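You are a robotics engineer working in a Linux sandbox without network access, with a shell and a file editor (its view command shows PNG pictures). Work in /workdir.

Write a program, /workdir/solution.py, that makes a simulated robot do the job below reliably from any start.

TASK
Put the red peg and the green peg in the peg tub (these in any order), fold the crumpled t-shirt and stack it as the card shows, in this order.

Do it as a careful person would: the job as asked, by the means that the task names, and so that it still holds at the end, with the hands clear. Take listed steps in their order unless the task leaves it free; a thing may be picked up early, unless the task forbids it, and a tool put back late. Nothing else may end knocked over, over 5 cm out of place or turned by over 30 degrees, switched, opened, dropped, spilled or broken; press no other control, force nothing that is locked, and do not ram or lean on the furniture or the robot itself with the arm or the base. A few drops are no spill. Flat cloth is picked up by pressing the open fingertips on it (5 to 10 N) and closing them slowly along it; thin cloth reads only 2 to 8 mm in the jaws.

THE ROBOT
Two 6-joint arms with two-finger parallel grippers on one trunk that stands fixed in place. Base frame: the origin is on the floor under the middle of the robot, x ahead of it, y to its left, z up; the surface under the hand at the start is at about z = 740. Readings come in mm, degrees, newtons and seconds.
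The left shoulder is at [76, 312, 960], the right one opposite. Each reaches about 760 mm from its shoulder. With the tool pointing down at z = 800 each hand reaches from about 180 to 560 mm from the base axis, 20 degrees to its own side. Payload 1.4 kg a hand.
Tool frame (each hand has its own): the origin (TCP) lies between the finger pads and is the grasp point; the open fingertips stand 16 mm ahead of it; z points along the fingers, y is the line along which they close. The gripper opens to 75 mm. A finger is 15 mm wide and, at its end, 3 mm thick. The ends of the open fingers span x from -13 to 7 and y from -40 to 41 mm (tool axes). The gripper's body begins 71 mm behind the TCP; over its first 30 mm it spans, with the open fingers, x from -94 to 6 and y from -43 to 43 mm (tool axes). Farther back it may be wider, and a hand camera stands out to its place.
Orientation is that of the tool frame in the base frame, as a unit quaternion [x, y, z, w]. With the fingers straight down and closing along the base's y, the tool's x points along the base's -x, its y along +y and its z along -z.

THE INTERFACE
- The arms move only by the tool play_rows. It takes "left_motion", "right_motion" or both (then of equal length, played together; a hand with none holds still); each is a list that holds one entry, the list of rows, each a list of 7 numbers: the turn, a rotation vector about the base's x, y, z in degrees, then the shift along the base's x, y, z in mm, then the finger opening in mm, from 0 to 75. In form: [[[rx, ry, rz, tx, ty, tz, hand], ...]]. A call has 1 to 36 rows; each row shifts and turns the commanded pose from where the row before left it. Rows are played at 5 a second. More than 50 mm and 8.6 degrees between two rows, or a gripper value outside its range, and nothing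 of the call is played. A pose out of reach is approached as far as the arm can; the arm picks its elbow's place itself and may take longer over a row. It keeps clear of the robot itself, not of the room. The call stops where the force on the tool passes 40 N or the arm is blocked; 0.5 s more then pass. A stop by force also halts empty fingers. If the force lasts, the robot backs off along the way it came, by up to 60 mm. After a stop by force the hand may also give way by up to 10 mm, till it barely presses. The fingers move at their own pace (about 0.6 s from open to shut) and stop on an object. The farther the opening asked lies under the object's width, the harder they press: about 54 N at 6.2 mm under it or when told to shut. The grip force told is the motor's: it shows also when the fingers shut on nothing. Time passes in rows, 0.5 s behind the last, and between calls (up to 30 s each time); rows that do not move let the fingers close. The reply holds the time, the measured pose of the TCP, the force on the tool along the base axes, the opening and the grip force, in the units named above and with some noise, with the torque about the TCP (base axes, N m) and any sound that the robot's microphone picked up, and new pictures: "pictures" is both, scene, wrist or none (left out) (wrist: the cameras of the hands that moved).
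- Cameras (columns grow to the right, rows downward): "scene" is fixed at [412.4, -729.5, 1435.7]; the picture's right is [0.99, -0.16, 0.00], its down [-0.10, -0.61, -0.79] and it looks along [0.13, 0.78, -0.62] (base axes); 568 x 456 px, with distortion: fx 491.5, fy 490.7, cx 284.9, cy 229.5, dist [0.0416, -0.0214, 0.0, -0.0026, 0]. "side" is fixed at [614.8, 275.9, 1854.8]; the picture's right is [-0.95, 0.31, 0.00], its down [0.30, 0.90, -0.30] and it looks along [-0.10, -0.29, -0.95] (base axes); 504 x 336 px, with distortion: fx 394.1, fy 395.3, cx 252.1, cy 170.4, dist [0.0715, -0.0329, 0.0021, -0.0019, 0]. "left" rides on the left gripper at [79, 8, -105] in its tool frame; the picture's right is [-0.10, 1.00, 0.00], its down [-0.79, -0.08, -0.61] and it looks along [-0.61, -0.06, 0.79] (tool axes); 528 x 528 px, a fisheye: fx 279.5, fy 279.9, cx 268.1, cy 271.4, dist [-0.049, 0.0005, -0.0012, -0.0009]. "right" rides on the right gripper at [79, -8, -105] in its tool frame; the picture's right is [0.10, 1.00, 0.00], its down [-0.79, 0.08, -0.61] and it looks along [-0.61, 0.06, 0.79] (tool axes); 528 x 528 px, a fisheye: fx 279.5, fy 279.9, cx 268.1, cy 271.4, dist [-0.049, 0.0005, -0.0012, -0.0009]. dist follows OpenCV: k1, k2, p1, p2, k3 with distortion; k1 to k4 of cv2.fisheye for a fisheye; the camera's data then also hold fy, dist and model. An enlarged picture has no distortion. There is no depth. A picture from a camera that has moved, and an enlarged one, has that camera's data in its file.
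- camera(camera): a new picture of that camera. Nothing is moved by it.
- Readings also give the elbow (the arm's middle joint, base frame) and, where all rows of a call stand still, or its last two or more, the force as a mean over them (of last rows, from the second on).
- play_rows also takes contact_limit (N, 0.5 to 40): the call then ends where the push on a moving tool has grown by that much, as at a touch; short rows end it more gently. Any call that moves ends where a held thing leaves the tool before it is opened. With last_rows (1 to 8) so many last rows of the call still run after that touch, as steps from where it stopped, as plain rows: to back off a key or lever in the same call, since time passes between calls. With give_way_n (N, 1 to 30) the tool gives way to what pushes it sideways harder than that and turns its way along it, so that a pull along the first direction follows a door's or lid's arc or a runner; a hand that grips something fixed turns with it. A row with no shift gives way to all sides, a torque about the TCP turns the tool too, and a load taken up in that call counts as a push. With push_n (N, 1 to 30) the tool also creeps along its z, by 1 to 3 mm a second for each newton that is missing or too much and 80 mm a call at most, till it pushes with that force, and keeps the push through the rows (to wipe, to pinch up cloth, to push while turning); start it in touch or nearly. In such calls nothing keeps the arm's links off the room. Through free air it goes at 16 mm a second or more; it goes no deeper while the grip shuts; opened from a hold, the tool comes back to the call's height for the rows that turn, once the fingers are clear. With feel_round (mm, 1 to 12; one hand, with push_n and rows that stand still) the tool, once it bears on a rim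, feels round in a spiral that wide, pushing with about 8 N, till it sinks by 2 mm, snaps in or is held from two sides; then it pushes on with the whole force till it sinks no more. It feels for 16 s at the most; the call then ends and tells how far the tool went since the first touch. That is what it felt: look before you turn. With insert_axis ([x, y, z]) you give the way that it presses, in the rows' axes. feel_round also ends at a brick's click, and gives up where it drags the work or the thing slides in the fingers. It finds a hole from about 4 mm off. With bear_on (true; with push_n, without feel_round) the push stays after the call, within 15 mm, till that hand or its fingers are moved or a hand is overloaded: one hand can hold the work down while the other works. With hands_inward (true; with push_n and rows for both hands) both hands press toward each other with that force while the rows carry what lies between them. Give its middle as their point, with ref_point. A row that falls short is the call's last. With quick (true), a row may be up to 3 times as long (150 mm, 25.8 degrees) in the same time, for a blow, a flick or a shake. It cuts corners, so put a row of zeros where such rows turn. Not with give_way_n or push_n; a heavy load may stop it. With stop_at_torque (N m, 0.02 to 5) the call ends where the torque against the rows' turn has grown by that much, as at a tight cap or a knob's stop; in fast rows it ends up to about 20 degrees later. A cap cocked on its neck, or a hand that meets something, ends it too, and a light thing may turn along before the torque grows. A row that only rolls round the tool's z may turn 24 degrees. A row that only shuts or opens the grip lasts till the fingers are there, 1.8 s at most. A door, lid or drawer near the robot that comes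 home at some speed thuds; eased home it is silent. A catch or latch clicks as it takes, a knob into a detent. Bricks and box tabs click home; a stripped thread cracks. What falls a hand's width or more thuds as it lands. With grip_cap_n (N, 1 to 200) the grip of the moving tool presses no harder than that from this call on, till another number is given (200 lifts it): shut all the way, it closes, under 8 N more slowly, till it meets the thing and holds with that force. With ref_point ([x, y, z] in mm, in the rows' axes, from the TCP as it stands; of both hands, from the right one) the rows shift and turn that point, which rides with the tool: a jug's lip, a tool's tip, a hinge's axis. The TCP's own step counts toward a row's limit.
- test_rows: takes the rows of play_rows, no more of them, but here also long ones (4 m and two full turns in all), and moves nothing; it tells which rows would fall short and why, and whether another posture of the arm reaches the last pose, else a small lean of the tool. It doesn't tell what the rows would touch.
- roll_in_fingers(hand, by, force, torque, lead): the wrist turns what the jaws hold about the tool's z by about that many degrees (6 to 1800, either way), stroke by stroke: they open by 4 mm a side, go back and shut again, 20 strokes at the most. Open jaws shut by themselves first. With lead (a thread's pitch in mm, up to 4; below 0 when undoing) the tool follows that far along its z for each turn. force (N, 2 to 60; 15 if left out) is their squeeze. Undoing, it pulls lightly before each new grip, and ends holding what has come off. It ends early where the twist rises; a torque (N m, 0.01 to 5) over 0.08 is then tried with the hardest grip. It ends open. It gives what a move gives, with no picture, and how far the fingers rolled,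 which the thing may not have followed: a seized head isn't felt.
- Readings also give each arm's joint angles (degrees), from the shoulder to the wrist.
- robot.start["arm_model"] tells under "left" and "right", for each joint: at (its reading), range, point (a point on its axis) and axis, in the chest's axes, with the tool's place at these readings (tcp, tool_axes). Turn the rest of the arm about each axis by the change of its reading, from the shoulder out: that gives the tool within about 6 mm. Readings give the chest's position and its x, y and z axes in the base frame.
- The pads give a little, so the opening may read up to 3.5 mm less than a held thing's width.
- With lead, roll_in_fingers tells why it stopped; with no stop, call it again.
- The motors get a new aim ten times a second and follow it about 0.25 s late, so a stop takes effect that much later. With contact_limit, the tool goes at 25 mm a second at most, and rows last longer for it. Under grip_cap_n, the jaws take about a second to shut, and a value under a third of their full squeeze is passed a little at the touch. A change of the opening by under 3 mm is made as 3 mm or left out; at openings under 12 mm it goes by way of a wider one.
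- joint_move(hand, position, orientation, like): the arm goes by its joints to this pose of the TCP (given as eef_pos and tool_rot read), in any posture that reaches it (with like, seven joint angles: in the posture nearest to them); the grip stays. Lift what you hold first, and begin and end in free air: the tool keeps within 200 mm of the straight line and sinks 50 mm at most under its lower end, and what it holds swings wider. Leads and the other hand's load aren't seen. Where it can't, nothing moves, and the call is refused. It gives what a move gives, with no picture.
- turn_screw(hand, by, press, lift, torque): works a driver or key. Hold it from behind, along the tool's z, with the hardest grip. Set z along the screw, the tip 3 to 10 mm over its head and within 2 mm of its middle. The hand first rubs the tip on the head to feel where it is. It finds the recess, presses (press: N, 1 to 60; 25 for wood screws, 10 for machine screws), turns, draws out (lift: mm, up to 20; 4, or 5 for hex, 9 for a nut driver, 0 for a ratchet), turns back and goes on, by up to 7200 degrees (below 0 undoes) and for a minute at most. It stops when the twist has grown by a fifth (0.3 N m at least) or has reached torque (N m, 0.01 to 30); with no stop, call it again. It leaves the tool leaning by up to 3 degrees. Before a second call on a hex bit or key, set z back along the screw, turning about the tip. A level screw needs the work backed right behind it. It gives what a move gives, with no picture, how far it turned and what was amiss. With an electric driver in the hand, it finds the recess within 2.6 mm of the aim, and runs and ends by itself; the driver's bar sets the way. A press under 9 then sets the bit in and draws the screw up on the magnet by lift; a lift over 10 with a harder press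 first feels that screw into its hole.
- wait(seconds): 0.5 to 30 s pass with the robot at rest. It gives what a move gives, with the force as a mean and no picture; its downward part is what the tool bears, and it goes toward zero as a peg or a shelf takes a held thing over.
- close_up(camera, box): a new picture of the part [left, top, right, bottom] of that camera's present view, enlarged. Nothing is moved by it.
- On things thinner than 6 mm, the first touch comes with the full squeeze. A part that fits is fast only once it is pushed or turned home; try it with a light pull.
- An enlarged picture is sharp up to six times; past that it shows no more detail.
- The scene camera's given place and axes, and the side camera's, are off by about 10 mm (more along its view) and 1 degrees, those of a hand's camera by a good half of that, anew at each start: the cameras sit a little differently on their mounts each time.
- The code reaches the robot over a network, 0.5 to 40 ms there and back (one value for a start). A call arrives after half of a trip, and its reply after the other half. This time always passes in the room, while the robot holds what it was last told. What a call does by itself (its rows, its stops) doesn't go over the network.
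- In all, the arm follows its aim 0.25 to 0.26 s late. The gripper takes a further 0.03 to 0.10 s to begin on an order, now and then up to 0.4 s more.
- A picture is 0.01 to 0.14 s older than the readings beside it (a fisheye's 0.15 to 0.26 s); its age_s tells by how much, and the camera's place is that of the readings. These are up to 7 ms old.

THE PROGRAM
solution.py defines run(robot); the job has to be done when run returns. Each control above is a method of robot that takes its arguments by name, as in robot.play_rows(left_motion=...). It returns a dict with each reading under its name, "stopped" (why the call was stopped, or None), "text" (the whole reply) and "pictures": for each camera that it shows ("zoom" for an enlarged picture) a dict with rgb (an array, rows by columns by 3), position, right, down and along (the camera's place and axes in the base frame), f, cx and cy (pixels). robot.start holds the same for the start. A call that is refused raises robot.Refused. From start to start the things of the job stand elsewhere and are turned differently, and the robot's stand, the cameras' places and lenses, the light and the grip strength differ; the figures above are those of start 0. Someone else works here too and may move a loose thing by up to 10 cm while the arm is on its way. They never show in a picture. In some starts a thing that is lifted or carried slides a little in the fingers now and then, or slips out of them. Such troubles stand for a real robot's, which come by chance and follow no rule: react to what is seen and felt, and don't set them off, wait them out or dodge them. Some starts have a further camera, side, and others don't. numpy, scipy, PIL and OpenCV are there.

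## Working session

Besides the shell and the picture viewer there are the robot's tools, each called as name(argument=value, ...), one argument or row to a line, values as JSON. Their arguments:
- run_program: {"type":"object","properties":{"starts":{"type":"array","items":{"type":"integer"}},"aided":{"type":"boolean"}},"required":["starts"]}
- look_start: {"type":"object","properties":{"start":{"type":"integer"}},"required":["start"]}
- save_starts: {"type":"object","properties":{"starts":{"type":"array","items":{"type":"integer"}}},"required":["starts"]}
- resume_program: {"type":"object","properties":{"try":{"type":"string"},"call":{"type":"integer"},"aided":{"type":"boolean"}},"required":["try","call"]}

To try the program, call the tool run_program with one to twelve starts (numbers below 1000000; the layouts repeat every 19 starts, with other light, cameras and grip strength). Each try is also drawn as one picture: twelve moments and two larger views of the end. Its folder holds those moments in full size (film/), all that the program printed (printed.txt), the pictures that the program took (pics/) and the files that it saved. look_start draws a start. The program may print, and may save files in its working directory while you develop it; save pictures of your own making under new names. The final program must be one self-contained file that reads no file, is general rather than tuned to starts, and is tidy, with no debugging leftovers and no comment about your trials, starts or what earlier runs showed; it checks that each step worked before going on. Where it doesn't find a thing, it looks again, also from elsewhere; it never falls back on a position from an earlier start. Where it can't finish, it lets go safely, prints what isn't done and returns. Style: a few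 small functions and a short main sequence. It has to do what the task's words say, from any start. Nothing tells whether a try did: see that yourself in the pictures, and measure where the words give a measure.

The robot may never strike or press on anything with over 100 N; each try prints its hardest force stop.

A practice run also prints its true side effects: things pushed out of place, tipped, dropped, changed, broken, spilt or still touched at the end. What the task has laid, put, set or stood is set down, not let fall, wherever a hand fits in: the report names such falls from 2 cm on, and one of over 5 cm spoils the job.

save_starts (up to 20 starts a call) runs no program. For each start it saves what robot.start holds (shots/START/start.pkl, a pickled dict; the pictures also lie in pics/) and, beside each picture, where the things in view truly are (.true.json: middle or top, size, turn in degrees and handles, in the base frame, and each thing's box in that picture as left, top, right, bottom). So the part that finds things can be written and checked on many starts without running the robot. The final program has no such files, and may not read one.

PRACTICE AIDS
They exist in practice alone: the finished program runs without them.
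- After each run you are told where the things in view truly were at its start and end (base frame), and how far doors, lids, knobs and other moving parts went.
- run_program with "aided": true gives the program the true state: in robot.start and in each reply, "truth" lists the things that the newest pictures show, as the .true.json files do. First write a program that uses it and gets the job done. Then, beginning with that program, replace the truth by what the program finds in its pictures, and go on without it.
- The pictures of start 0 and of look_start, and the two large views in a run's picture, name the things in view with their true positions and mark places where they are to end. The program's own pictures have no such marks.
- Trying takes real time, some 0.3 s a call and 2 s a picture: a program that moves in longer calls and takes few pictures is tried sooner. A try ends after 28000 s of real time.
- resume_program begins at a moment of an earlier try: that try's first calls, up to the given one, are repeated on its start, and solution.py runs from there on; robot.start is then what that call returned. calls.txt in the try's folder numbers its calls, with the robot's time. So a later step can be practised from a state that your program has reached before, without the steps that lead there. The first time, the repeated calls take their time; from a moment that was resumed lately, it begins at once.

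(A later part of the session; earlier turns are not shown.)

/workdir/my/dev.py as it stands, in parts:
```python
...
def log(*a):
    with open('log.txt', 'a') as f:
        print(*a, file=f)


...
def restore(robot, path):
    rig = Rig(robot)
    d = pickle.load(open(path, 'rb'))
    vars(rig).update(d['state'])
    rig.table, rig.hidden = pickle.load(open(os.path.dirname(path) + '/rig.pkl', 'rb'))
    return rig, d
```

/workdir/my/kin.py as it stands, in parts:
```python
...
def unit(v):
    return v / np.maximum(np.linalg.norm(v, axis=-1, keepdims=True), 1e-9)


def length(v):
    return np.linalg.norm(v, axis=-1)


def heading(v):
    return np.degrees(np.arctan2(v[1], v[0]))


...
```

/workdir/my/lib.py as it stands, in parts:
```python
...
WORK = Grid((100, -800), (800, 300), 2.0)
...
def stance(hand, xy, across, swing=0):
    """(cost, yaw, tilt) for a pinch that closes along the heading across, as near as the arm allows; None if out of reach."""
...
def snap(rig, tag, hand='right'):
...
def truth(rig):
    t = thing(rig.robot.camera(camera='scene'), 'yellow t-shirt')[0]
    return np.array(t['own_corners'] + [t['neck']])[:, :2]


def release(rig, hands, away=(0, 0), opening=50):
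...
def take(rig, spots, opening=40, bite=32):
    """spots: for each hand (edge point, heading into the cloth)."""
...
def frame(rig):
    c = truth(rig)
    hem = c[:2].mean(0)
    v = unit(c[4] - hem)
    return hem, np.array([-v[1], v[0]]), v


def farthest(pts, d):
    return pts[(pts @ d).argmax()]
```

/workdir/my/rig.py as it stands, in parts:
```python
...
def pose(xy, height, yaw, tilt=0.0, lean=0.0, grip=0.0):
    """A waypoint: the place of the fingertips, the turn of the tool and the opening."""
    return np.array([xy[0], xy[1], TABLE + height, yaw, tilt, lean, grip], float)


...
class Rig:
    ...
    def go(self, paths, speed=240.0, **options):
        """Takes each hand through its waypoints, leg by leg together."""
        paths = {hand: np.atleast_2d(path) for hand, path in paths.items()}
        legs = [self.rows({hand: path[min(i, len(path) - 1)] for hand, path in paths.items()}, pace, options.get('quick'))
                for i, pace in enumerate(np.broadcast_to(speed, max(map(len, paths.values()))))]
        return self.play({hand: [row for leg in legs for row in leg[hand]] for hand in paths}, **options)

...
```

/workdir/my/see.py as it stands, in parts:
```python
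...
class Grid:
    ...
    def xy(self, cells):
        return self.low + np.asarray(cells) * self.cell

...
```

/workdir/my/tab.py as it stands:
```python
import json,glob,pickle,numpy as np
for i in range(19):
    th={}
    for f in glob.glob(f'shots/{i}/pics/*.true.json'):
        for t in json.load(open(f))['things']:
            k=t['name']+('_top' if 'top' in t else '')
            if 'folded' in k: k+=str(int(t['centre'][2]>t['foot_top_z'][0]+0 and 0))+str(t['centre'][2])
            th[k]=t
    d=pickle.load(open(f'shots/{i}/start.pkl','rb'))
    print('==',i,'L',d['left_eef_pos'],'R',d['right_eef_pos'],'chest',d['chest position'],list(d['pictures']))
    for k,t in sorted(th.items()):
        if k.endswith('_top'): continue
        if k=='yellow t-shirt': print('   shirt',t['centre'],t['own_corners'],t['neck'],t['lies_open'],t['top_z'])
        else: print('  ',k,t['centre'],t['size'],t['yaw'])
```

```bash
cd /workdir && cat my/see.py my/dev.py
```

```text
# ---------------------------------------------------------------- cameras

class View:
    """A picture and the pose of its camera."""

    def __init__(self, picture, hidden=None):
        self.rgb, self.place = picture['rgb'], np.array(picture['position'], float)
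        self.axes = np.array([picture[k] for k in ('right', 'down', 'along')], float)
        self.focal = np.array([picture['f'], picture.get('fy', picture['f'])])
        self.centre = np.array([picture['cx'], picture['cy']])
        self.dist = np.array(picture.get('dist', np.zeros(4)))
        self.fisheye = picture.get('model') == 'fisheye'
        self.hidden = np.zeros(self.rgb.shape[:2], bool) if hidden is None else hidden

    def pixels(self, points):
        d = (points - self.place) @ self.axes.T
        r = np.hypot(d[..., 0], d[..., 1]) + 1e-9
        angle = np.arctan2(r, d[..., 2])
        t = angle if self.fisheye else np.tan(np.minimum(angle, 1.0))
        t = t * (1 + t * t * (self.dist[0] + t * t * self.dist[1]))
        return np.where((angle < (1.04 if self.fisheye else 0.85))[..., None], d[..., :2] * (t / r)[..., None] * self.focal + self.centre, -99)

    def rays(self, pixels):
        """Directions of pixels in the camera's own axes."""
        p = (pixels - self.centre) / self.focal
        t = r = np.linalg.norm(p, axis=-1, keepdims=True)
        for _ in range(6):
            t = r / (1 + t * t * (self.dist[0] + t * t * self.dist[1]))
        angle = t if self.fisheye else np.arctan(t)
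        return np.concatenate([unit(p) * np.sin(angle), np.cos(angle)], -1)

    def toward(self, xy):
        """The direction of a place on the table, in the camera's own axes."""
        return unit(at(xy, 0) - self.place) @ self.axes.T

    def above(self, grid, height=0.0):
        """The picture as seen from straight above, on a level plane, and where it shows that plane."""
        uv = self.pixels(grid.points(height)).astype(np.float32)
        return cv2.remap(self.rgb, uv, None, cv2.INTER_LINEAR), cv2.remap(np.uint8(~self.hidden), uv, None, cv2.INTER_NEAREST) > 0


class Grid:
    """Cells on the table: rows run along x, columns along y."""

    def __init__(self, low, high, cell):
        self.low, self.cell = np.array(low, float), cell
        self.shape = tuple(np.ceil((np.array(high) - self.low) / cell).astype(int))

    def xy(self, cells):
        return self.low + np.asarray(cells) * self.cell

    def cells(self, xy):
        return (np.asarray(xy)[..., :2] - self.low) / self.cell

    def points(self, height=0.0):
        return np.dstack([self.xy(np.moveaxis(np.indices(self.shape), 0, -1)), np.full(self.shape, TABLE + height)])


def colours(rgb):
    """Masks of the colours that matter."""
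    hue, sat, val = np.moveaxis(cv2.cvtColor(cv2.GaussianBlur(rgb, (0, 0), 0.7).astype(np.float32) / 255, cv2.COLOR_RGB2HSV), -1, 0)
    lit = val > 0.1
    return {'yellow': lit & (hue > 38) & (hue < 75) & (sat > 0.42), 'wood': lit & (hue > 12) & (hue < 36) & (sat > 0.25),
            'red': lit & ((hue < 11) | (hue > 345)) & (sat > 0.5), 'green': lit & (hue > 85) & (hue < 160) & (sat > 0.35),
            'blue': lit & (hue > 170) & (hue < 240) & (sat > 0.3), 'grey': (sat < 0.3) | (val < 0.15)}


def finger_mask(views):
    """The pixels of a hand's camera that show its own gripper: dark and colourless in every view."""
    rgb = np.array([cv2.GaussianBlur(v.rgb, (0, 0), 0.8) for v in views], float)
    chroma = np.sort(rgb.max(-1) - rgb.min(-1), axis=0)[-2:].mean(0)
    parts, _ = ndimage.label(ndimage.binary_opening(chroma < 0.4 * np.median(chroma[120:220, 150:380])))
    return (parts > 0) & np.isin(parts, parts[344, 150:390])


def finger_tips(mask):
    """The pixels of the two fingertips."""
    tips = []
    for left in (150, 290):
        parts, _ = ndimage.label(mask[200:345, left:left + 100])
        part = np.argwhere(parts == np.bincount(parts[-1][parts[-1] > 0]).argmax())
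        tips.append(part[part[:, 0] <= part[:, 0].min() + 2].mean(0)[::-1] + [left, 199])
    return np.array(tips)


def grain(view):
    """The table's grain as seen from above, and the places where a whole patch of it shows."""
    rgb, seen = view.above(MAP)
    near = length(MAP.points() - view.place) < 2.2 * (view.place[2] - TABLE)
    wood = np.float32(ndimage.minimum_filter(seen & near & (ndimage.uniform_filter(np.float32(colours(rgb)['wood']), 3) > 0.5), 7))
    grey = np.log(rgb[..., :2].sum(-1, dtype=np.float32) + 20)
    fine, broad = (cv2.GaussianBlur(grey * wood, (0, 0), s) / (cv2.GaussianBlur(wood, (0, 0), s) + 1e-6) for s in (0.9, 5))
    return (fine - broad) * wood, ndimage.uniform_filter(wood, 2 * PATCH + 1) > 0.85


def shifts(one, other, reach, most):
    """Patches of grain that two views share: their cells in each, and how sure each direction is."""
    found, edge = [], PATCH + reach
    shared = np.argwhere((one[1] & other[1])[edge:-edge:18, edge:-edge:18]) * 18 + edge
    for r, c in shared[::1 + len(shared) // most]:
        patch = one[0][r - PATCH:r + PATCH + 1, c - PATCH:c + PATCH + 1]
        score = cv2.matchTemplate(other[0][r - edge:r + edge + 1, c - edge:c + edge + 1], patch, cv2.TM_CCOEFF_NORMED)
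        i, j = np.unravel_index(score.argmax(), score.shape)
        if score[i, j] > 0.6 and 0 < i < 2 * reach and 0 < j < 2 * reach:
            s = score[i - 1:i + 2, j - 1:j + 2]
            twist = (s[0, 2] + s[2, 0] - s[0, 0] - s[2, 2]) / 4
            sharp = np.array([[2 * s[1, 1] - s[0, 1] - s[2, 1], twist], [twist, 2 * s[1, 1] - s[1, 0] - s[1, 2]]]) + 0.002 * np.eye(2)
            if np.linalg.det(sharp) > 0:
                step = np.linalg.solve(sharp, [s[2, 1] - s[0, 1], s[1, 2] - s[1, 0]]).clip(-2, 2) / 2
                found.append(((r, c), (r + i - reach + step[0], c + j - reach + step[1]), np.linalg.cholesky(sharp / np.trace(sharp))))
    return found


def mounted(hand, pose, picture, errors):
    """The true place and axes of a hand's camera; errors: of the joints, then of the camera's mount."""
    pos, rot = bent(hand, *pose, errors)
    axes = np.array([picture[k] for k in ('right', 'down', 'along')]) @ pose[1]
    return (pos + rot @ (pose[1].T @ (picture['position'] - pose[0]) + errors[9:12]),
            axes @ (rot @ turn(errors[6:9])).T)


def soft(gaps, scale):
    """Residuals that grow ever more slowly beyond the scale, so that false matches do little harm."""
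    size = length(gaps)[:, None] + 1e-9
    return (gaps / size * scale * np.sqrt(np.log1p((size / scale) ** 2))).ravel()


def calibrate(shots, hidden, tips):
    """The errors of both arms that make all shots (hand, pose, picture) agree on the table's grain, and the views."""
    hands = [shot[0] for shot in shots]
    views = [View(picture, hidden[hand]) for hand, _, picture in shots]
    spread = np.r_[ERROR_SPREAD, ERROR_SPREAD, np.tile(PLAY_SPREAD, len(shots))]

    def errors(x):
        return dict(zip(BASE, (x * spread)[:24].reshape(2, 12)))

    def cameras(x):
        play = np.pad((x * spread)[24:].reshape(-1, 6), ((0, 0), (0, 6)))
        return map(np.array, zip(*[mounted(*shot, errors(x)[shot[0]] + p) for shot, p in zip(shots, play)]))

    def misses(x, which, rays, weights, scale):
        places, axes = cameras(x)
        d = np.einsum('npi,npij->npj', rays, axes[which])
        far = (TABLE - places[which][..., 2]) / d[..., 2]
        hits = (places[which] + d * far[..., None])[..., :2]
        out = [x, soft(np.einsum('ni,nij->nj', hits[:, 0] - hits[:, 1], weights) * (300 / far.mean(1))[:, None], scale)]
        for hand in BASE:
            k = hands.index(hand)
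            place, seen = mounted(*shots[k], np.r_[np.zeros(6), errors(x)[hand][6:]])
            pos, rot = shots[k][1]
            out.append(500 * (unit(pos + FINGERTIPS @ rot.T - place) @ seen.T - views[k].rays(tips[hand])).ravel())
        return np.concatenate(out)

    x = np.zeros(len(spread))
    for reach, scales in ((22, (10, 3)), (10, (3,)), (5, (1.5,))):
        grains = [grain(view) for view in views]
        pairs = [((i, j), [views[i].toward(MAP.xy(a)), views[j].toward(MAP.xy(b))], weight)
                 for i in range(len(views)) for j in range(i) for a, b, weight in shifts(grains[i], grains[j], reach, 50)]
        for scale in scales:
            x = optimize.least_squares(misses, x, args=(*map(np.array, zip(*pairs)), scale), max_nfev=5).x
        for view, place, axes in zip(views, *cameras(x)):
            view.place, view.axes = place, axes
        log('calib', len(pairs), round(np.median(np.abs(misses(x, *map(np.array, zip(*pairs)), 100)[len(x):])), 2))  # dev
    return errors(x), views


def chart(views):
    """The grain of the whole table, put together from several views."""
    grains = [grain(view) for view in views]
    weights = np.array([(fine != 0) / length(MAP.points() - view.place) ** 4 for view, (fine, _) in zip(views, grains)])
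    whole = (weights * [fine for fine, _ in grains]).sum(0) / (weights.sum(0) + 1e-20)
    return np.float32(whole), ndimage.uniform_filter(np.float32(whole != 0), 2 * PATCH + 1) > 0.85


def locate(shot, hidden, errors, table):
    """The view of a shot, with the play of the joints taken out by matching it to the table's grain."""
    view = View(shot[2], hidden)
    pose = lambda x: mounted(*shot, errors + np.r_[x * PLAY_SPREAD, np.zeros(6)])
    view.place, view.axes = pose(np.zeros(6))
    found = shifts(grain(view), table, 8, 90)
    if len(found) >= 8:
        rays, places, weights = map(np.array, zip(*[(view.toward(MAP.xy(a)), MAP.xy(b), w) for a, b, w in found]))

        def misses(x, scale):
            place, axes = pose(x)
            d = rays @ axes
            return np.r_[x, soft(np.einsum('ni,nij->nj', (place + d * (TABLE - place[2]) / d[:, 2:])[:, :2] - places, weights), scale)]

        x = np.zeros(6)
        for scale in (6, 1.5):
            x = optimize.least_squares(misses, x, args=(scale,), max_nfev=6).x
        view.place, view.axes = pose(x)
        log('locate', len(found), np.round(x * PLAY_SPREAD, 1), round(np.median(np.abs(misses(x, 100)[6:])), 2))  # dev
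    return view


MAP = Grid((60, -800), (860, 700), 2.0)
PATCH = 16
FINGERTIPS = np.array([[3.0, -39.5, 16.0], [3.0, 39.5, 16.0]])
ERROR_SPREAD = np.array([2, 2, 2, 2, 2, 3, 0.6, 0.6, 0.6, 5, 5, 5])
PLAY_SPREAD = np.array([0.4, 0.5, 0.8, 2, 2, 2])


# ---------------------------------------------------------------- dev helpers
import os, pickle, time
np.set_printoptions(suppress=True, linewidth=200, precision=1)
T0 = time.time()
START = int(os.getcwd().split('start')[-1].split('_')[0]) if 'start' in os.getcwd() else -1
CALLS = [0]


def log(*a):
    with open('log.txt', 'a') as f:
        print(*a, file=f)


def report(rig, rows, first):
    r = rig.last
    odd = [l for l in r['text'].split('\n') if not l.startswith(('time_s', 'left_', 'right_', 'chest', 'left joints allow', 'right joints allow'))]
    log('  [%.1f|%.0f]' % (r['time_s'], time.time() - T0), *['%s %s e%s F%s w%.1f f%.0f' % (h[0], np.round(rig.tip(h)).astype(int), np.round(-rig.step(h, *rig.read(h))[[3, 4, 5, 0, 1, 2]] * -1).astype(int) if first + 36 >= len(rows[h]) else '-', np.round(r[h + '_force']).astype(int), rig.width(h), r[h + '_finger_force']) for h in rows], *odd)


def thing(r, name):
    return [t for t in r.get('truth', []) if t['name'] == name and 'centre' in t]


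SEQ = [0]


def keep(tag, rig, **data):
    """Saves a state with the truth."""
    SEQ[0] += 1
    t = thing(rig.last, 'yellow t-shirt')
    if t:
        t = t[0]
        log('##', SEQ[0], tag, 't=%.1f' % rig.last['time_s'], 'open', t['lies_open'], 'top', t['top_z'], np.array(t['own_corners'] + [t['neck']]).astype(int).tolist())
    else:
        log('##', SEQ[0], tag, 't=%.1f' % rig.last['time_s'])
    state = {k: v for k, v in vars(rig).items() if k not in ('robot', 'last', 'table', 'hidden')}
    data = {k: (vars(v) if isinstance(v, View) else v) for k, v in data.items()}
    pickle.dump(dict(tag=tag, truth=t, time=rig.last['time_s'], state=state, **data), open('k%02d_%s.pkl' % (SEQ[0], tag), 'wb'))
    if not os.path.exists('rig.pkl'):
        pickle.dump((rig.table, rig.hidden), open('rig.pkl', 'wb'))


def restore(robot, path):
    rig = Rig(robot)
    d = pickle.load(open(path, 'rb'))
    vars(rig).update(d['state'])
    rig.table, rig.hidden = pickle.load(open(os.path.dirname(path) + '/rig.pkl', 'rb'))
    return rig, d
```

```bash
cd /workdir && cat my/lib.py my/e5.py my/e4.py my/show.py my/build.sh
```

```text
OVERVIEW = {'right': np.r_[SURVEY[-1][1], OPEN], 'left': np.array([250, 59, 1150, -134, -6, 33, OPEN], float)}
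PARK = {'left': pose((280, 260), 220, -30, grip=OPEN)}
WORK = Grid((100, -800), (800, 300), 2.0)


def box_hidden(view, t):
    a = way(t['yaw']); b = way(t['yaw'] + 90)
    pts = [np.r_[np.array(t['centre'][:2]) + i * a * (t['size'][0] / 2 + 6) + j * b * (t['size'][1] / 2 + 6), z] for i in (-1, 1) for j in (-1, 1) for z in t['foot_top_z']]
    pts = np.array(pts); d = pts - view.place
    hits = view.place + d * ((TABLE + 3 - view.place[2]) / d[:, 2:])
    m = np.zeros(WORK.shape, np.uint8)
    cv2.fillConvexPoly(m, cv2.convexHull(np.int32(WORK.cells(hits)[:, ::-1])), 1)
    return m > 0


def cloth(rig, view):
    rgb, seen = view.above(WORK, 3)
    c = colours(rgb)
    m = (c['yellow'] | c['red'] | c['blue']) & seen
    for t in rig.boxes:
        m &= ~box_hidden(view, t)
    m = ndimage.binary_opening(ndimage.binary_closing(m, iterations=2), iterations=1)
    lab, n = ndimage.label(m)
    return ndimage.binary_fill_holes(lab == 1 + np.argmax(ndimage.sum(c['yellow'], lab, range(1, n + 1))))


def stance(hand, xy, across, swing=0):
    """(cost, yaw, tilt) for a pinch that closes along the heading across, as near as the arm allows; None if out of reach."""
    best = None
    for yaw in bearing(hand, xy) + np.arange(-110, 111, 5):
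        off = abs((yaw + 90 - across + 90) % 180 - 90)
        if best and 0.5 * off > best[0]:
            continue
        for tilt in sorted(range(-28, 37, 4), key=abs):
            if slack(hand, at(xy, -12), tool(yaw, tilt)) >= 4:
                cost = 0.5 * off + 0.5 * abs(tilt) + 0.1 * abs(yaw + swing / 2 - bearing(hand, xy))
                best = min(best or (999,), (cost, yaw, tilt))
                break
    return best


def pinch(rig, spots, opening=36, depth=10):
    """spots: for each hand (xy, yaw, tilt)."""
    path = lambda *steps: {hand: [pose(xy, height, yaw, tilt, grip=grip) for height, grip in steps] for hand, (xy, yaw, tilt) in spots.items()}
    log('pinch', spots)
    rig.go(path((150, opening)), 450, quick=True)
    rig.go(path((30, opening), (2 - depth, opening), (1 - depth, opening), (-4 - depth, 0), (-2 - depth, 0)), speed=[220, 70, 5.1, 5.1, 5.1])


def snap(rig, tag, hand='right'):
    rig.go({hand: OVERVIEW[hand], **({'left': PARK['left']} if hand == 'right' else {})}, 450, quick=True)
    view = rig.look(hand)
    rig.last['truth'] = rig.robot.camera(camera='scene')['truth']
    m = cloth(rig, view)
    keep(tag, rig, view=view, mask=m)
    return WORK.xy(np.argwhere(m))


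def inset(pts, tip, by=12):
    tip = pts[length(pts - tip).argmin()]
    inward = unit(pts[length(pts - tip) < 45].mean(0) - tip)
    return tip + by * inward, heading(inward)


def clip(hand, xy, yaw):
    return np.clip(yaw, bearing(hand, xy) - 105, bearing(hand, xy) + 105)



def truth(rig):
    t = thing(rig.robot.camera(camera='scene'), 'yellow t-shirt')[0]
    return np.array(t['own_corners'] + [t['neck']])[:, :2]


def release(rig, hands, away=(0, 0), opening=50):
    ends = {hand: rig.aim[hand].copy() for hand in hands}
    for p in ends.values():
        p[6] = opening
    rig.go({hand: [p + (0, 0, 3, 0, 0, 0, 0), p + (*away, 110, 0, 0, 0, 0)] for hand, p in ends.items()}, speed=[5.1, 220])




def take(rig, spots, opening=40, bite=32):
    """spots: for each hand (edge point, heading into the cloth)."""
    full = {}
    for hand, (edge, inward, *given) in spots.items():
        xy = edge + (bite - opening / 2) * way(inward)
        full[hand] = (xy, *(given or stance(hand, xy, inward)[1:]))
    pinch(rig, full, opening)


def carry(rig, steps, speed=220):
    """steps: (left xy, left height, right xy, right height); the tools turn with the line between the hands."""
    first = {hand: rig.aim[hand].copy() for hand in BASE}
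    side = heading(first['left'][:2] - first['right'][:2])
    paths = {hand: [] for hand in BASE}
    for l, hl, r, hr in steps:
        turned = wrap(heading(np.subtract(l, r)) - side)
        for hand, xy, h in (('left', l, hl), ('right', r, hr)):
            paths[hand].append(pose(xy, h, clip(hand, xy, first[hand][3] + turned), min(first[hand][4], 0)))
    return rig.go(paths, speed)


def frame(rig):
    c = truth(rig)
    hem = c[:2].mean(0)
    v = unit(c[4] - hem)
    return hem, np.array([-v[1], v[0]]), v


def farthest(pts, d):
    return pts[(pts @ d).argmax()]


def run(robot):
    rig, d = restore(robot, '/workdir/runs/010_start16/k01_drag.pkl')
    pts = WORK.xy(np.argwhere(d['mask']))
    s, h = farthest(pts, way(55)), farthest(pts, way(135))
    log(s, h)
    take(rig, {'left': (s, -125), 'right': (h, -45)})
    l, r = rig.aim['left'][:2].copy(), rig.aim['right'][:2].copy()
    w = length(l - r) - 12
    both = lambda x, z, dx=0, dz=0: ((x + dx, -135), z + dz, (x, -135 - np.sqrt(w * w - dx * dx - dz * dz)), z)
    carry(rig, [(l, 80, r, 80), both(450, 410, 0, 35), both(600, 400, 0, 35), both(620, 335, -20, 30), both(420, 170, -30, 20), both(268, 24, -35), both(262, 14, -35)])
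    release(rig, BASE, (0, 0), 40)
    snap(rig, 'y')

OVERVIEW = {'right': np.r_[SURVEY[-1][1], OPEN], 'left': np.array([250, 59, 1150, -134, -6, 33, OPEN], float)}
PARK = {'left': pose((280, 260), 220, -30, grip=OPEN)}
WORK = Grid((100, -800), (800, 300), 2.0)


def box_hidden(view, t):
    a = way(t['yaw']); b = way(t['yaw'] + 90)
    pts = [np.r_[np.array(t['centre'][:2]) + i * a * (t['size'][0] / 2 + 6) + j * b * (t['size'][1] / 2 + 6), z] for i in (-1, 1) for j in (-1, 1) for z in t['foot_top_z']]
    pts = np.array(pts); d = pts - view.place
    hits = view.place + d * ((TABLE + 3 - view.place[2]) / d[:, 2:])
    m = np.zeros(WORK.shape, np.uint8)
    cv2.fillConvexPoly(m, cv2.convexHull(np.int32(WORK.cells(hits)[:, ::-1])), 1)
    return m > 0


def cloth(rig, view):
    rgb, seen = view.above(WORK, 3)
    c = colours(rgb)
    m = (c['yellow'] | c['red'] | c['blue']) & seen
    for t in rig.boxes:
        m &= ~box_hidden(view, t)
    m = ndimage.binary_opening(ndimage.binary_closing(m, iterations=2), iterations=1)
    lab, n = ndimage.label(m)
    return ndimage.binary_fill_holes(lab == 1 + np.argmax(ndimage.sum(c['yellow'], lab, range(1, n + 1))))


def stance(hand, xy, across, swing=0):
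    """(cost, yaw, tilt) for a pinch that closes along the heading across, as near as the arm allows; None if out of reach."""
    best = None
    for yaw in bearing(hand, xy) + np.arange(-110, 111, 5):
        off = abs((yaw + 90 - across + 90) % 180 - 90)
        if best and off > best[0] or (xy - 130 * way(yaw))[0] < 170:
            continue
        for tilt in range(0, 37, 4):
            if slack(hand, at(xy, -12), tool(yaw, tilt)) >= 4:
                cost = 0.5 * off + tilt + 0.1 * abs(yaw + swing / 2 - bearing(hand, xy))
                best = min(best or (999,), (cost, yaw, tilt))
                break
    return best


def pinch(rig, spots, opening=36, depth=10):
    """spots: for each hand (xy, yaw, tilt)."""
    path = lambda *steps: {hand: [pose(xy, height, yaw, tilt, grip=grip) for height, grip in steps] for hand, (xy, yaw, tilt) in spots.items()}
    log('pinch', spots)
    rig.go(path((150, opening)), 450, quick=True)
    rig.go(path((30, opening), (-depth, opening), (-depth - 0.4, opening), (-depth - 1.4, 0), (-depth - 1.8, 0)), speed=[240, 70, 1.01, 1.01, 1.01])


def snap(rig, tag, hand='right'):
    rig.go({hand: OVERVIEW[hand], **({'left': PARK['left']} if hand == 'right' else {})}, 450, quick=True)
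    view = rig.look(hand)
    rig.last['truth'] = rig.robot.camera(camera='scene')['truth']
    m = cloth(rig, view)
    keep(tag, rig, view=view, mask=m)
    return WORK.xy(np.argwhere(m))


def inset(pts, tip, by=12):
    tip = pts[length(pts - tip).argmin()]
    inward = unit(pts[length(pts - tip) < 45].mean(0) - tip)
    return tip + by * inward, heading(inward)


def clip(hand, xy, yaw):
    return np.clip(yaw, bearing(hand, xy) - 105, bearing(hand, xy) + 105)


def line(rig, xy, across, hold):
    _, yaw, tilt = stance('right', xy, across)
    pinch(rig, {'right': (xy, yaw, tilt)})
    x = 330
    rig.go({'right': [pose(xy, 120, yaw, tilt), pose((x, -130), 560, 20), pose((x, -110), 510, 20), pose((x, -400), 200, -30), pose((x, -620), 20, -50)]})
    if not hold:
        rig.go({'right': [pose((x, -621), 20, -50, grip=50), pose((x, -640), 120, -50, grip=OPEN)]}, speed=[2, 240])


def spread(rig, spots, lay, width, stretch, grab=('left', 'right')):
    """lay: (start of the middle, end of the middle, heading from the right hand to the left)."""
    side = heading(spots['left'][0] - spots['right'][0])
    stances = {hand: (xy, *stance(hand, xy, across)[1:]) for hand, (xy, across) in spots.items() if hand in grab}
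    pinch(rig, {hand: stances[hand] for hand in grab})
    first = {hand: rig.aim[hand].copy() for hand in BASE}

    def both(mid, height, width, grip=0):
        out = {}
        for hand, sign in zip(BASE, (1, -1)):
            xy = mid + sign * width / 2 * way(lay[2])
            out[hand] = pose(xy, height, clip(hand, xy, first[hand][3] + wrap(lay[2] - side)), grip=grip)
        return out

    def path(*steps):
        return {hand: [both(*step)[hand] for step in steps] for hand in BASE}

    a, b = np.array(lay[0], float), np.array(lay[1], float)
    top = np.array([np.clip(a[0], 300, 480), a[1]])
    up = path((top, 480, width - 20))
    rig.go({hand: [pose(first[hand][:2], 90, *first[hand][3:5]), *up[hand]] for hand in BASE})
    if stretch:
        rig.go(path((top, 480, width + stretch)), speed=25, contact_limit=4)
        width = length(rig.tip('left') - rig.tip('right'))
        log('stretched', width)
        width -= 8
    rig.last['truth'] = (r := rig.robot.camera(camera='scene'))['truth']
    keep('hang', rig, scene=r['pictures']['scene'])
    run = length(b - a)
    ok = rig.go(path((a, run + 60, width), (b - 40 * unit(b - a), 50, width), (b, 16, width)))
    ends = {hand: rig.aim[hand].copy() for hand in BASE}
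    rig.go({hand: [p + (0, 0, 1, 0, 0, 0, 50), p + (*(10 * unit(b - a)), 130, 0, 0, 0, 50)] for hand, p in ends.items()}, speed=[2, 240])
    return {hand: p[:2] for hand, p in ends.items()}


def assign(pts, p, q):
    """The hands for two tips; None if they can't reach them."""
    p, q = sorted((p, q), key=lambda t: -t[1] + 0.2 * t[0])
    spots = {'left': inset(pts, p), 'right': inset(pts, q)}
    if all(stance(hand, *spots[hand]) for hand in BASE):
        return spots


def run(robot):
    rig = Rig(robot)
    rig.survey()
    rig.boxes = []
    for cam in ('left', 'right', 'scene'):
        r = robot.camera(camera=cam)
        rig.boxes += thing(r, 'folded yellow t-shirt') + thing(r, 'peg tub')
    edge = min(t['centre'][1] for t in rig.boxes if 'folded' in t['name']) - 100
    pts = snap(rig, 'start')
    mid = pts.mean(0)
    ok = pts[length(pts - BASE['right'][:2]) < 540]
    tip = ok[length(ok - mid).argmax()]
    singles = 1 + (START in (0, 2, 3, 5, 13, 15))
    for cycle in range(singles):
        line(rig, *inset(pts, tip), hold=cycle == singles - 1)
        pts = snap(rig, 'line', 'left' if cycle == singles - 1 else 'right')
        tip = pts[length(pts - (330, -620)).argmax()]
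    spots = {'left': inset(pts, tip), 'right': (rig.aim['right'][:2].copy(), 0)}
    grab = ('left',)
    kind = 'any'
    for cycle in range(5 - singles):
        width = length(spots['left'][0] - spots['right'][0])
        y = min(edge - 40, 0) - width / 2 - (20 if kind != 'hem' else 0)
        lay = ((230, y), (560, y), 90)
        if kind == 'hem':
            lay = ((600, y), (200, y), 90)
        ends = spread(rig, spots, lay, width, 0 if kind == 'hem' else 110, grab)
        grab = ('left', 'right')
        pts = snap(rig, kind)
        if kind == 'hem':
            return
        t = thing(rig.last, 'yellow t-shirt')[0]
        c = np.array(t['own_corners'])[:, :2]
        hull = cv2.convexHull(np.float32(pts))
        bare = [cv2.pointPolygonTest(hull, tuple(map(float, p)), True) < 22 and np.sort(length(c - p))[1] > 45 for p in c]
        log('bare', bare)
        spots = None
        for kind, i in (('hem', 0), ('sleeves', 2)):
            if bare[i] and bare[i + 1] and (spots := assign(pts, c[i], c[i + 1])):
                break
        if not spots:
            kind = 'any'
            tip = pts[pts[:, 0].argmin()]
            spots = assign(pts, tip, max(ends.values(), key=lambda e: length(e - tip))) or assign(pts, tip, ends['left'])
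        if not spots:
            log('no pair')
            return
import sys,glob,pickle
exec(''.join(open(f'/workdir/my/{n}.py').read() for n in ('kin','see')))
sys.path.insert(0,'/workdir/my'); import cam
def view_of(d):
    v=View.__new__(View); vars(v).update(d); return v
def draw(f,G,key='view',mask=True):
    d=pickle.load(open(f,'rb')); v=view_of(d[key]); im=v.above(G,3)[0]
    im=np.ascontiguousarray(im[::-1,::-1]); px=lambda q:tuple(np.int32(np.array(G.shape)-1-G.cells(q))[::-1].tolist())
    if d.get('truth'):
        t=d['truth']
        for n,q in zip(('H1','H2','S1','S2','N'),t['own_corners']+[t['neck']]):
            cv2.circle(im,px(q),2,(255,0,255),-1); cv2.putText(im,n,px(q),0,.4,(0,0,255),1)
    for line in d.get('lines',[]):
        cv2.polylines(im,[np.array([px(q) for q in line])],False,(0,255,255),1)
    for q in d.get('marks',[]): cv2.drawMarker(im,px(q),(255,255,255),0,8)
    return im
if __name__=='__main__':
    cell=float(sys.argv[1]); cols=int(sys.argv[2]); import os; G=Grid(*eval(os.environ.get("G","(140,-700),(700,160)")),cell)
    fs=[f for p in sys.argv[3:] for f in sorted(glob.glob(p))]
    fs=[f for f in fs if 'view' in pickle.load(open(f,'rb'))]
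    cam.sheet([draw(f,G) for f in fs],cols,'/workdir/my/a.png',[f.split('start')[1].split('/')[0]+' '+f.split('/')[-1][1:-4] for f in fs])
#!/bin/bash
cd /workdir; cat "$@" > solution.py; python3 -c "import ast;ast.parse(open('solution.py').read())"; date
```

resume_program(
  try="010_start16",
  call=103,
  aided=true,
)

```text
start 16: the program ran to its end; ended at 172 s after 9 calls; force stops 0; side effects: none; picture: runs/011_start16/film.png
truly, at the start (base frame, mm): red peg middle [516.0, 502.0, 747.0], turned -102.0 degrees; peg tub top [601.0, 369.0, 744.0], turned -85.0 degrees; green peg middle [550.0, 220.0, 747.0], turned -38.0 degrees; yellow t-shirt middle [496.0, 47.0, 768.0], its own corners (two of the hem, then the upper outer ends) [[495.0, -10.0, 741.0], [404.0, 62.0, 742.0], [402.0, 55.0, 742.0], [548.0, 42.0, 741.0]], the middle of its top edge [531.0, 113.0, 745.0], 19% lying open; folded yellow t-shirt middle [335.0, 381.0, 771.0], turned -87.0 degrees; folded yellow t-shirt middle [348.0, 375.0, 750.0], turned -89.0 degrees
truly, at the end (base frame, mm): red peg middle [516.0, 502.0, 747.0], turned -102.0 degrees; peg tub top [601.0, 369.0, 744.0], turned -85.0 degrees; green peg middle [550.0, 220.0, 747.0], turned -38.0 degrees; yellow t-shirt middle [410.0, -280.0, 744.0], its own corners (two of the hem, then the upper outer ends) [[548.0, -518.0, 744.0], [236.0, -478.0, 744.0], [210.0, -145.0, 749.0], [608.0, -219.0, 742.0]], the middle of its top edge [425.0, -84.0, 742.0], 96% lying open; folded yellow t-shirt middle [335.0, 381.0, 771.0], turned -87.0 degrees; folded yellow t-shirt middle [348.0, 375.0, 750.0], turned -89.0 degrees; peg tub middle [601.0, 369.0, 762.0], turned -85.0 degrees
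```

```bash
cd /workdir && ls runs/011_start16 && cat runs/011_start16/log.txt && G="(140,-700),(700,160)" python3 my/show.py 1 1 'runs/011_start16/k*'
```

```text
calls.txt
film
film.png
k01_y.pkl
log.txt
pics
printed.txt
rig.pkl
solution.py
[568.  44.] [214. -14.]
pinch {'left': (array([561.1,  34.2]), np.float64(-32.94480951088508), 20), 'right': (array([222.5, -22.5]), np.float64(44.6509633549079), -12)}
  [155.0|47] l [546  49 897] e[-14  14   7   1   2   0] F[-7  4 -3] w40.6 f0 r [222 -20 892] e[-1  2  2  0  0  1] F[3 3 2] w40.1 f0 left hand out of reach, approached as far as the arm can: row 5 (row 5: the arm would meet the other arm; short by 21.0 mm and 3.0 degrees) stops so far: 1
  [158.3|66] l [566  25 747] e[ 5 -9 19 -2 -2  0] F[ 9 -4  5] w2.6 f55 r [226 -24 744] e[ 3 -2 16 -1  0  0] F[2 1 9] w2.6 f55 stops so far: 1
  [166.1|107] l [ 260 -139  786] e- F[ 4 -5  0] w2.4 f55 r [ 294 -467  785] e- F[ 5  0 -2] w2.4 f55 stops so far: 1
  [167.2|115] l [ 229 -141  757] e[ 1 -6  3 -1  0  0] F[ 4 -7 -1] w2.4 f55 r [ 264 -466  753] e[ 2 -2 -1  0  0  0] F[1 1 2] w2.4 f55 stops so far: 1
  [169.2|125] l [ 225 -134  856] e[-2  1 -8  1  0  0] F[-1  0 -2] w40.3 f0 r [ 263 -466  860] e[ 1 -1 -4  0  0 -1] F[ 0  1 -2] w39.8 f0 stops so far: 1
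  [170.9|126] r [ 300 -216 1086] e[ 0 -2 -4  0  0 -1] F[1 1 0] w74.6 f0 l [276 260 953] e[-4  0 -7  0  0  0] F[-3  0 -3] w74.9 f0 stops so far: 1
locate 58 [-0.3 -0.  -0.   1.3  0.7  2.6] 0.28
## 1 y t=171.9 open 0.96 top 765.0 [[548, -518, 744], [236, -478, 744], [210, -145, 749], [608, -219, 742], [425, -84, 742]]
```

View /workdir/my/a.png

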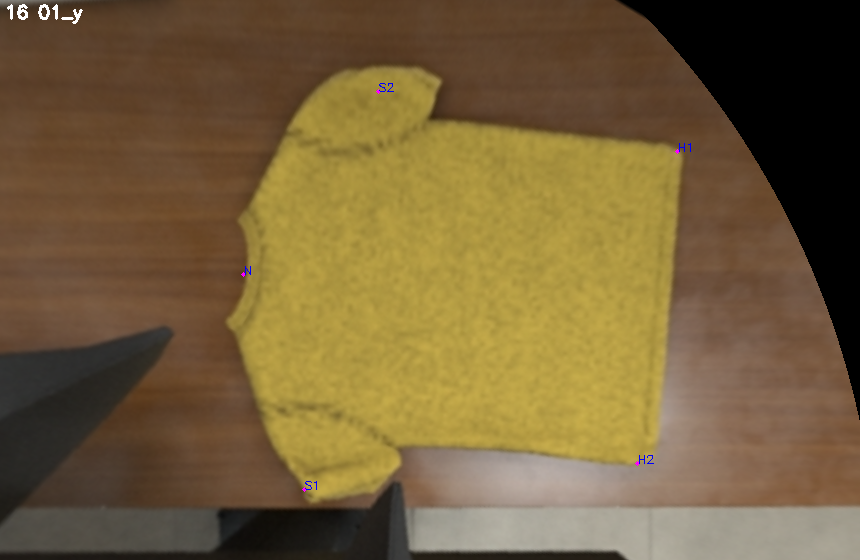

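```bash
cd /workdir; tail -3 runs/011_start16/calls.txt; ls runs/009_start16 runs/010_start16; G="(140,-460),(700,120)" python3 my/show.py 1.6 4 'runs/009_start16/k*' 'runs/010_start16/k*'; python3 my/tab.py 2>/dev/null | head -40
```

```text
110 171.9 s wait
111 171.9 s camera
112 172.1 s camera
runs/009_start16:
calls.txt
film
film.png
k01_sleeve.pkl
k02_hem.pkl
k03_mid.pkl
log.txt
pics
printed.txt
rig.pkl
solution.py

runs/010_start16:
calls.txt
film
film.png
k01_drag.pkl
k02_hem.pkl
k03_sleeve.pkl
k04_hem.pkl
k05_sleeve.pkl
log.txt
pics
printed.txt
rig.pkl
solution.py
== 0 L [252.9, 479.5, 976.0] R [318.0, -101.3, 976.3] chest [-0.1, 0.0, 960.0] ['scene', 'right', 'left', 'side']
   folded yellow t-shirt0750.0 [348.0, 145.0, 750.0] [189.0, 229.0, 21.0] -93.0
   folded yellow t-shirt0771.0 [338.0, 155.0, 771.0] [189.0, 229.0, 21.0] -91.0
   green peg [588.0, 2.0, 747.0] [72.0, 21.0, 15.0] -97.0
   peg tub [612.0, 145.0, 762.0] [130.0, 100.0, 45.0] -69.0
   red peg [528.0, 279.0, 747.0] [72.0, 21.0, 15.0] -81.0
   shirt [423.0, -103.0, 768.0] [[411.0, -158.0, 741.0], [335.0, -71.0, 742.0], [332.0, -78.0, 742.0], [473.0, -118.0, 741.0]] [469.0, -44.0, 745.0] 0.19 821.0
== 1 L [226.0, 505.5, 970.0] R [268.3, -51.6, 975.9] chest [0.0, 0.2, 960.1] ['scene', 'right', 'left', 'side']
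   folded yellow t-shirt0750.0 [303.0, 264.0, 750.0] [189.0, 229.0, 21.0] -83.0
   folded yellow t-shirt0771.0 [289.0, 263.0, 771.0] [189.0, 229.0, 21.0] -81.0
   green peg [524.0, 64.0, 747.0] [72.0, 21.0, 15.0] -139.0
   red peg [544.0, 384.0, 747.0] [72.0, 21.0, 15.0] 161.0
   shirt [431.0, -85.0, 768.0] [[399.0, -131.0, 741.0], [363.0, -20.0, 742.0], [358.0, -26.0, 742.0], [472.0, -118.0, 741.0]] [497.0, -49.0, 745.0] 0.19 821.0
== 2 L [238.6, 592.1, 973.3] R [295.0, -152.8, 977.2] chest [0.1, 0.1, 959.9] ['scene', 'right', 'left', 'side']
   folded yellow t-shirt0750.0 [293.0, 118.0, 750.0] [189.0, 229.0, 21.0] -90.0
   folded yellow t-shirt0771.0 [280.0, 123.0, 771.0] [189.0, 229.0, 21.0] -87.0
   green peg [539.0, 221.0, 747.0] [72.0, 21.0, 15.0] -96.0
   peg tub [523.0, 34.0, 762.0] [130.0, 100.0, 45.0] -121.0
   red peg [480.0, 167.0, 747.0] [72.0, 21.0, 15.0] -90.0
   shirt [417.0, -168.0, 768.0] [[378.0, -209.0, 741.0], [358.0, -96.0, 742.0], [352.0, -100.0, 742.0], [452.0, -206.0, 741.0]] [487.0, -141.0, 745.0] 0.19 821.0
== 3 L [312.7, 410.9, 1006.6] R [298.9, -148.1, 977.0] chest [-0.0, -0.2, 960.1] ['scene', 'right', 'left', 'side']
   folded yellow t-shirt0750.0 [349.0, 125.0, 750.0] [189.0, 229.0, 21.0] -89.0
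   folded yellow t-shirt0771.0 [336.0, 130.0, 771.0] [189.0, 229.0, 21.0] -87.0
   green peg [460.0, -35.0, 747.0] [72.0, 21.0, 15.0] -133.0
   red peg [661.0, 269.0, 747.0] [72.0, 21.0, 15.0] 1.0
   shirt [430.0, -224.0, 768.0] [[395.0, -268.0, 741.0], [365.0, -157.0, 742.0], [359.0, -162.0, 742.0], [469.0, -259.0, 741.0]] [497.0, -191.0, 745.0] 0.19 821.0
== 4 L [267.1, 457.7, 978.2] R [298.7, -147.5, 976.6] chest [-0.1, -0.1, 960.0] ['scene', 'right', 'left', 'side']
   folded yellow t-shirt0750.0 [340.0, 96.0, 750.0] [189.0, 229.0, 21.0] -94.0
   folded yellow t-shirt0771.0 [330.0, 106.0, 771.0] [189.0, 229.0, 21.0] -91.0
   green peg [422.0, 256.0, 747.0] [72.0, 21.0, 15.0] -151.0
   red peg [512.0, 42.0, 747.0] [72.0, 21.0, 15.0] -105.0
   shirt [508.0, -284.0, 768.0] [[485.0, -335.0, 741.0], [429.0, -234.0, 742.0], [425.0, -240.0, 742.0], [555.0, -308.0, 741.0]] [566.0, -236.0, 745.0] 0.19 821.0
== 5 L [215.8, 495.8, 1012.7] R [290.1, -167.3, 1015.1] chest [-0.2, -0.1, 959.9] ['scene', 'right', 'left', 'side']
   folded yellow t-shirt0750.0 [296.0, 66.0, 750.0] [189.0, 229.0, 21.0] -88.0
   folded yellow t-shirt0771.0 [283.0, 70.0, 771.0] [189.0, 229.0, 21.0] -85.0
   green peg [555.0, -94.0, 747.0] [72.0, 21.0, 15.0] 26.0
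   red peg [478.0, 160.0, 747.0] [72.0, 21.0, 15.0] -53.0
   shirt [395.0, -221.0, 768.0] [[379.0, -275.0, 741.0], [310.0, -182.0, 742.0], [306.0, -189.0, 742.0], [444.0, -239.0, 741.0]] [445.0, -165.0, 745.0] 0.19 821.0
== 6 L [225.9, 490.3, 966.8] R [337.1, -205.4, 976.4] chest [0.0, 0.1, 960.0] ['scene', 'right', 'left', 'side']
   folded yellow t-shirt0750.0 [298.0, 123.0, 750.0] [189.0, 229.0, 21.0] -91.0
```

View /workdir/my/a.png

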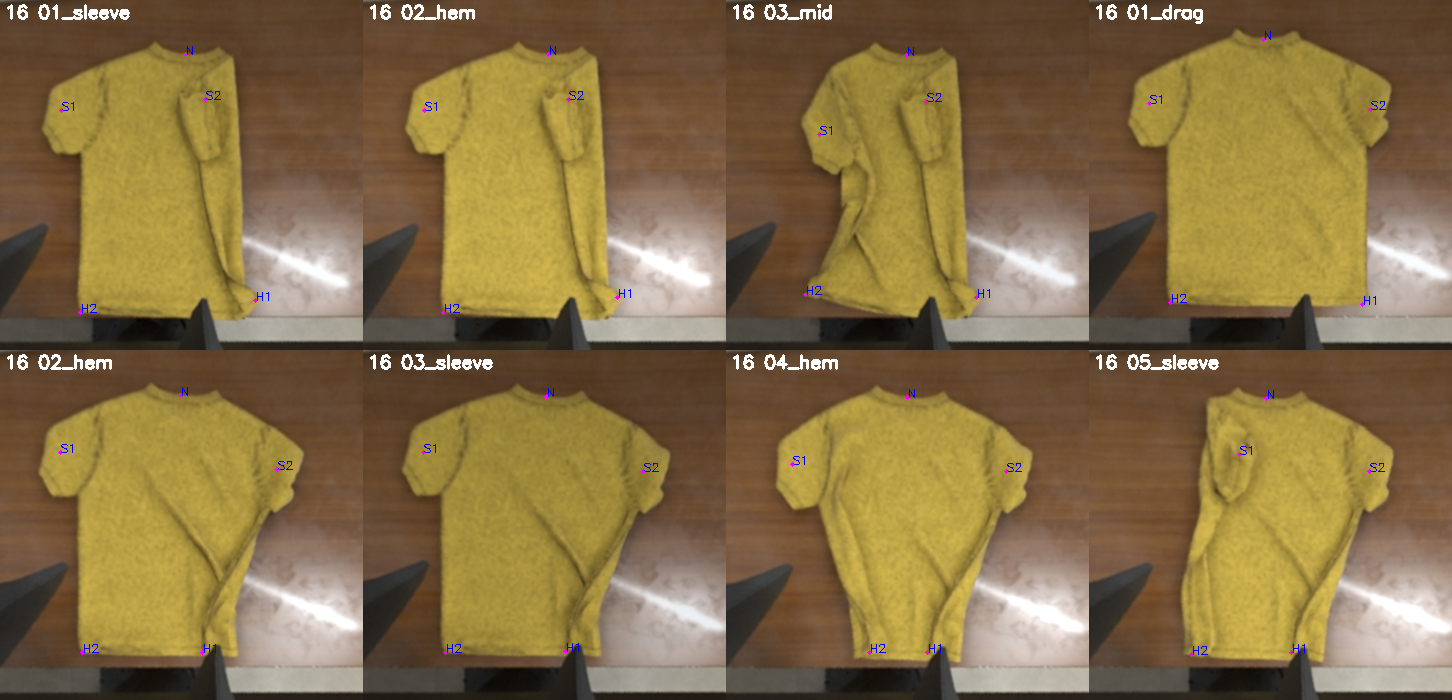

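```bash
cd /workdir && cat > my/e6.py <<'EOF'


def flip(rig, moves, lift=0.8, down=16, opening=40, bite=32):
    """moves: for each hand (edge point, its goal)."""
    take(rig, {hand: (a, heading(b - a)) for hand, (a, b) in moves.items()}, opening, bite)
    paths = {}
    for hand, (a, b) in moves.items():
        start = rig.aim[hand].copy()
        d = unit(b - a)
        end = b + 4 * d
        half = length(b - a) / 2
        _, yaw, tilt = min((stance(hand, end, heading(d)),), key=lambda s: s[0])
        yaw += 180 * round((start[3] - yaw) / 180)
        mix = lambda s, h: pose(start[:2] + s * (end - start[:2]), h, start[3] + s * (yaw - start[3]), start[4] + s * (tilt - start[4]))
        paths[hand] = [mix(0.08, 0.45 * lift * half + 10), mix(0.42, lift * half + 10), mix(0.8, 0.65 * lift * half + 12), mix(1, down + 8), mix(1, down)]
    rig.go(paths, 160)
    release(rig, moves, (0, 0), 36)


def run(robot):
    rig, d = restore(robot, '/workdir/runs/011_start16/k01_y.pkl')
    pts = WORK.xy(np.argwhere(d['mask']))
    hem, u, v = frame(rig)
    uv = (pts - hem) @ np.array([u, v]).T
    mirror = lambda p, line: p - 2 * ((p - hem) @ u - line) * u
    s, h = farthest(pts, unit(u + 0.45 * v)), farthest(pts, unit(u - v))
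    h = h + 10 * v
    s = s - 8 * v
    log(u, v, s, h)
    flip(rig, {'left': (s, mirror(s, 98)), 'right': (h, mirror(h, 98))})
    pts = snap(rig, 'near')
    c = truth(rig)
    hem = c[4] - 418 * v
    near = np.percentile((pts - hem) @ u, 98)
    s = farthest(pts, unit(-u + 0.45 * v)) - 8 * v
    log(near, s)
    flip(rig, {'right': (s, mirror(s, -98))})
    pts = snap(rig, 'sleeve')
    h = farthest(pts, unit(-u - 0.6 * v)) + 10 * v
    flip(rig, {'right': (h, h + (-40 - (h - hem) @ u) * u)})
    pts = snap(rig, 'hem')
EOF
my/build.sh my/kin.py my/see.py my/rig.py my/dev.py my/lib.py my/e6.py
```

```text
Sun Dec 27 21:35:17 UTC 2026
```

resume_program(
  try="011_start16",
  call=112,
  aided=true,
)

```text
start 16: the program ran to its end; ended at 212 s after 26 calls; force stops 0; side effects: none; picture: runs/012_start16/film.png
truly, at the start (base frame, mm): red peg middle [516.0, 502.0, 747.0], turned -102.0 degrees; peg tub top [601.0, 369.0, 744.0], turned -85.0 degrees; green peg middle [550.0, 220.0, 747.0], turned -38.0 degrees; yellow t-shirt middle [496.0, 47.0, 768.0], its own corners (two of the hem, then the upper outer ends) [[495.0, -10.0, 741.0], [404.0, 62.0, 742.0], [402.0, 55.0, 742.0], [548.0, 42.0, 741.0]], the middle of its top edge [531.0, 113.0, 745.0], 19% lying open; folded yellow t-shirt middle [335.0, 381.0, 771.0], turned -87.0 degrees; folded yellow t-shirt middle [348.0, 375.0, 750.0], turned -89.0 degrees
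truly, at the end (base frame, mm): red peg middle [516.0, 502.0, 747.0], turned -102.0 degrees; peg tub top [601.0, 369.0, 744.0], turned -85.0 degrees; green peg middle [550.0, 220.0, 747.0], turned -38.0 degrees; yellow t-shirt middle [409.0, -284.0, 747.0], its own corners (two of the hem, then the upper outer ends) [[403.0, -499.0, 757.0], [303.0, -483.0, 764.0], [286.0, -140.0, 753.0], [579.0, -260.0, 741.0]], the middle of its top edge [432.0, -87.0, 745.0], 71% lying open; folded yellow t-shirt middle [335.0, 381.0, 771.0], turned -87.0 degrees; folded yellow t-shirt middle [348.0, 375.0, 750.0], turned -89.0 degrees; peg tub middle [601.0, 369.0, 762.0], turned -85.0 degrees
```

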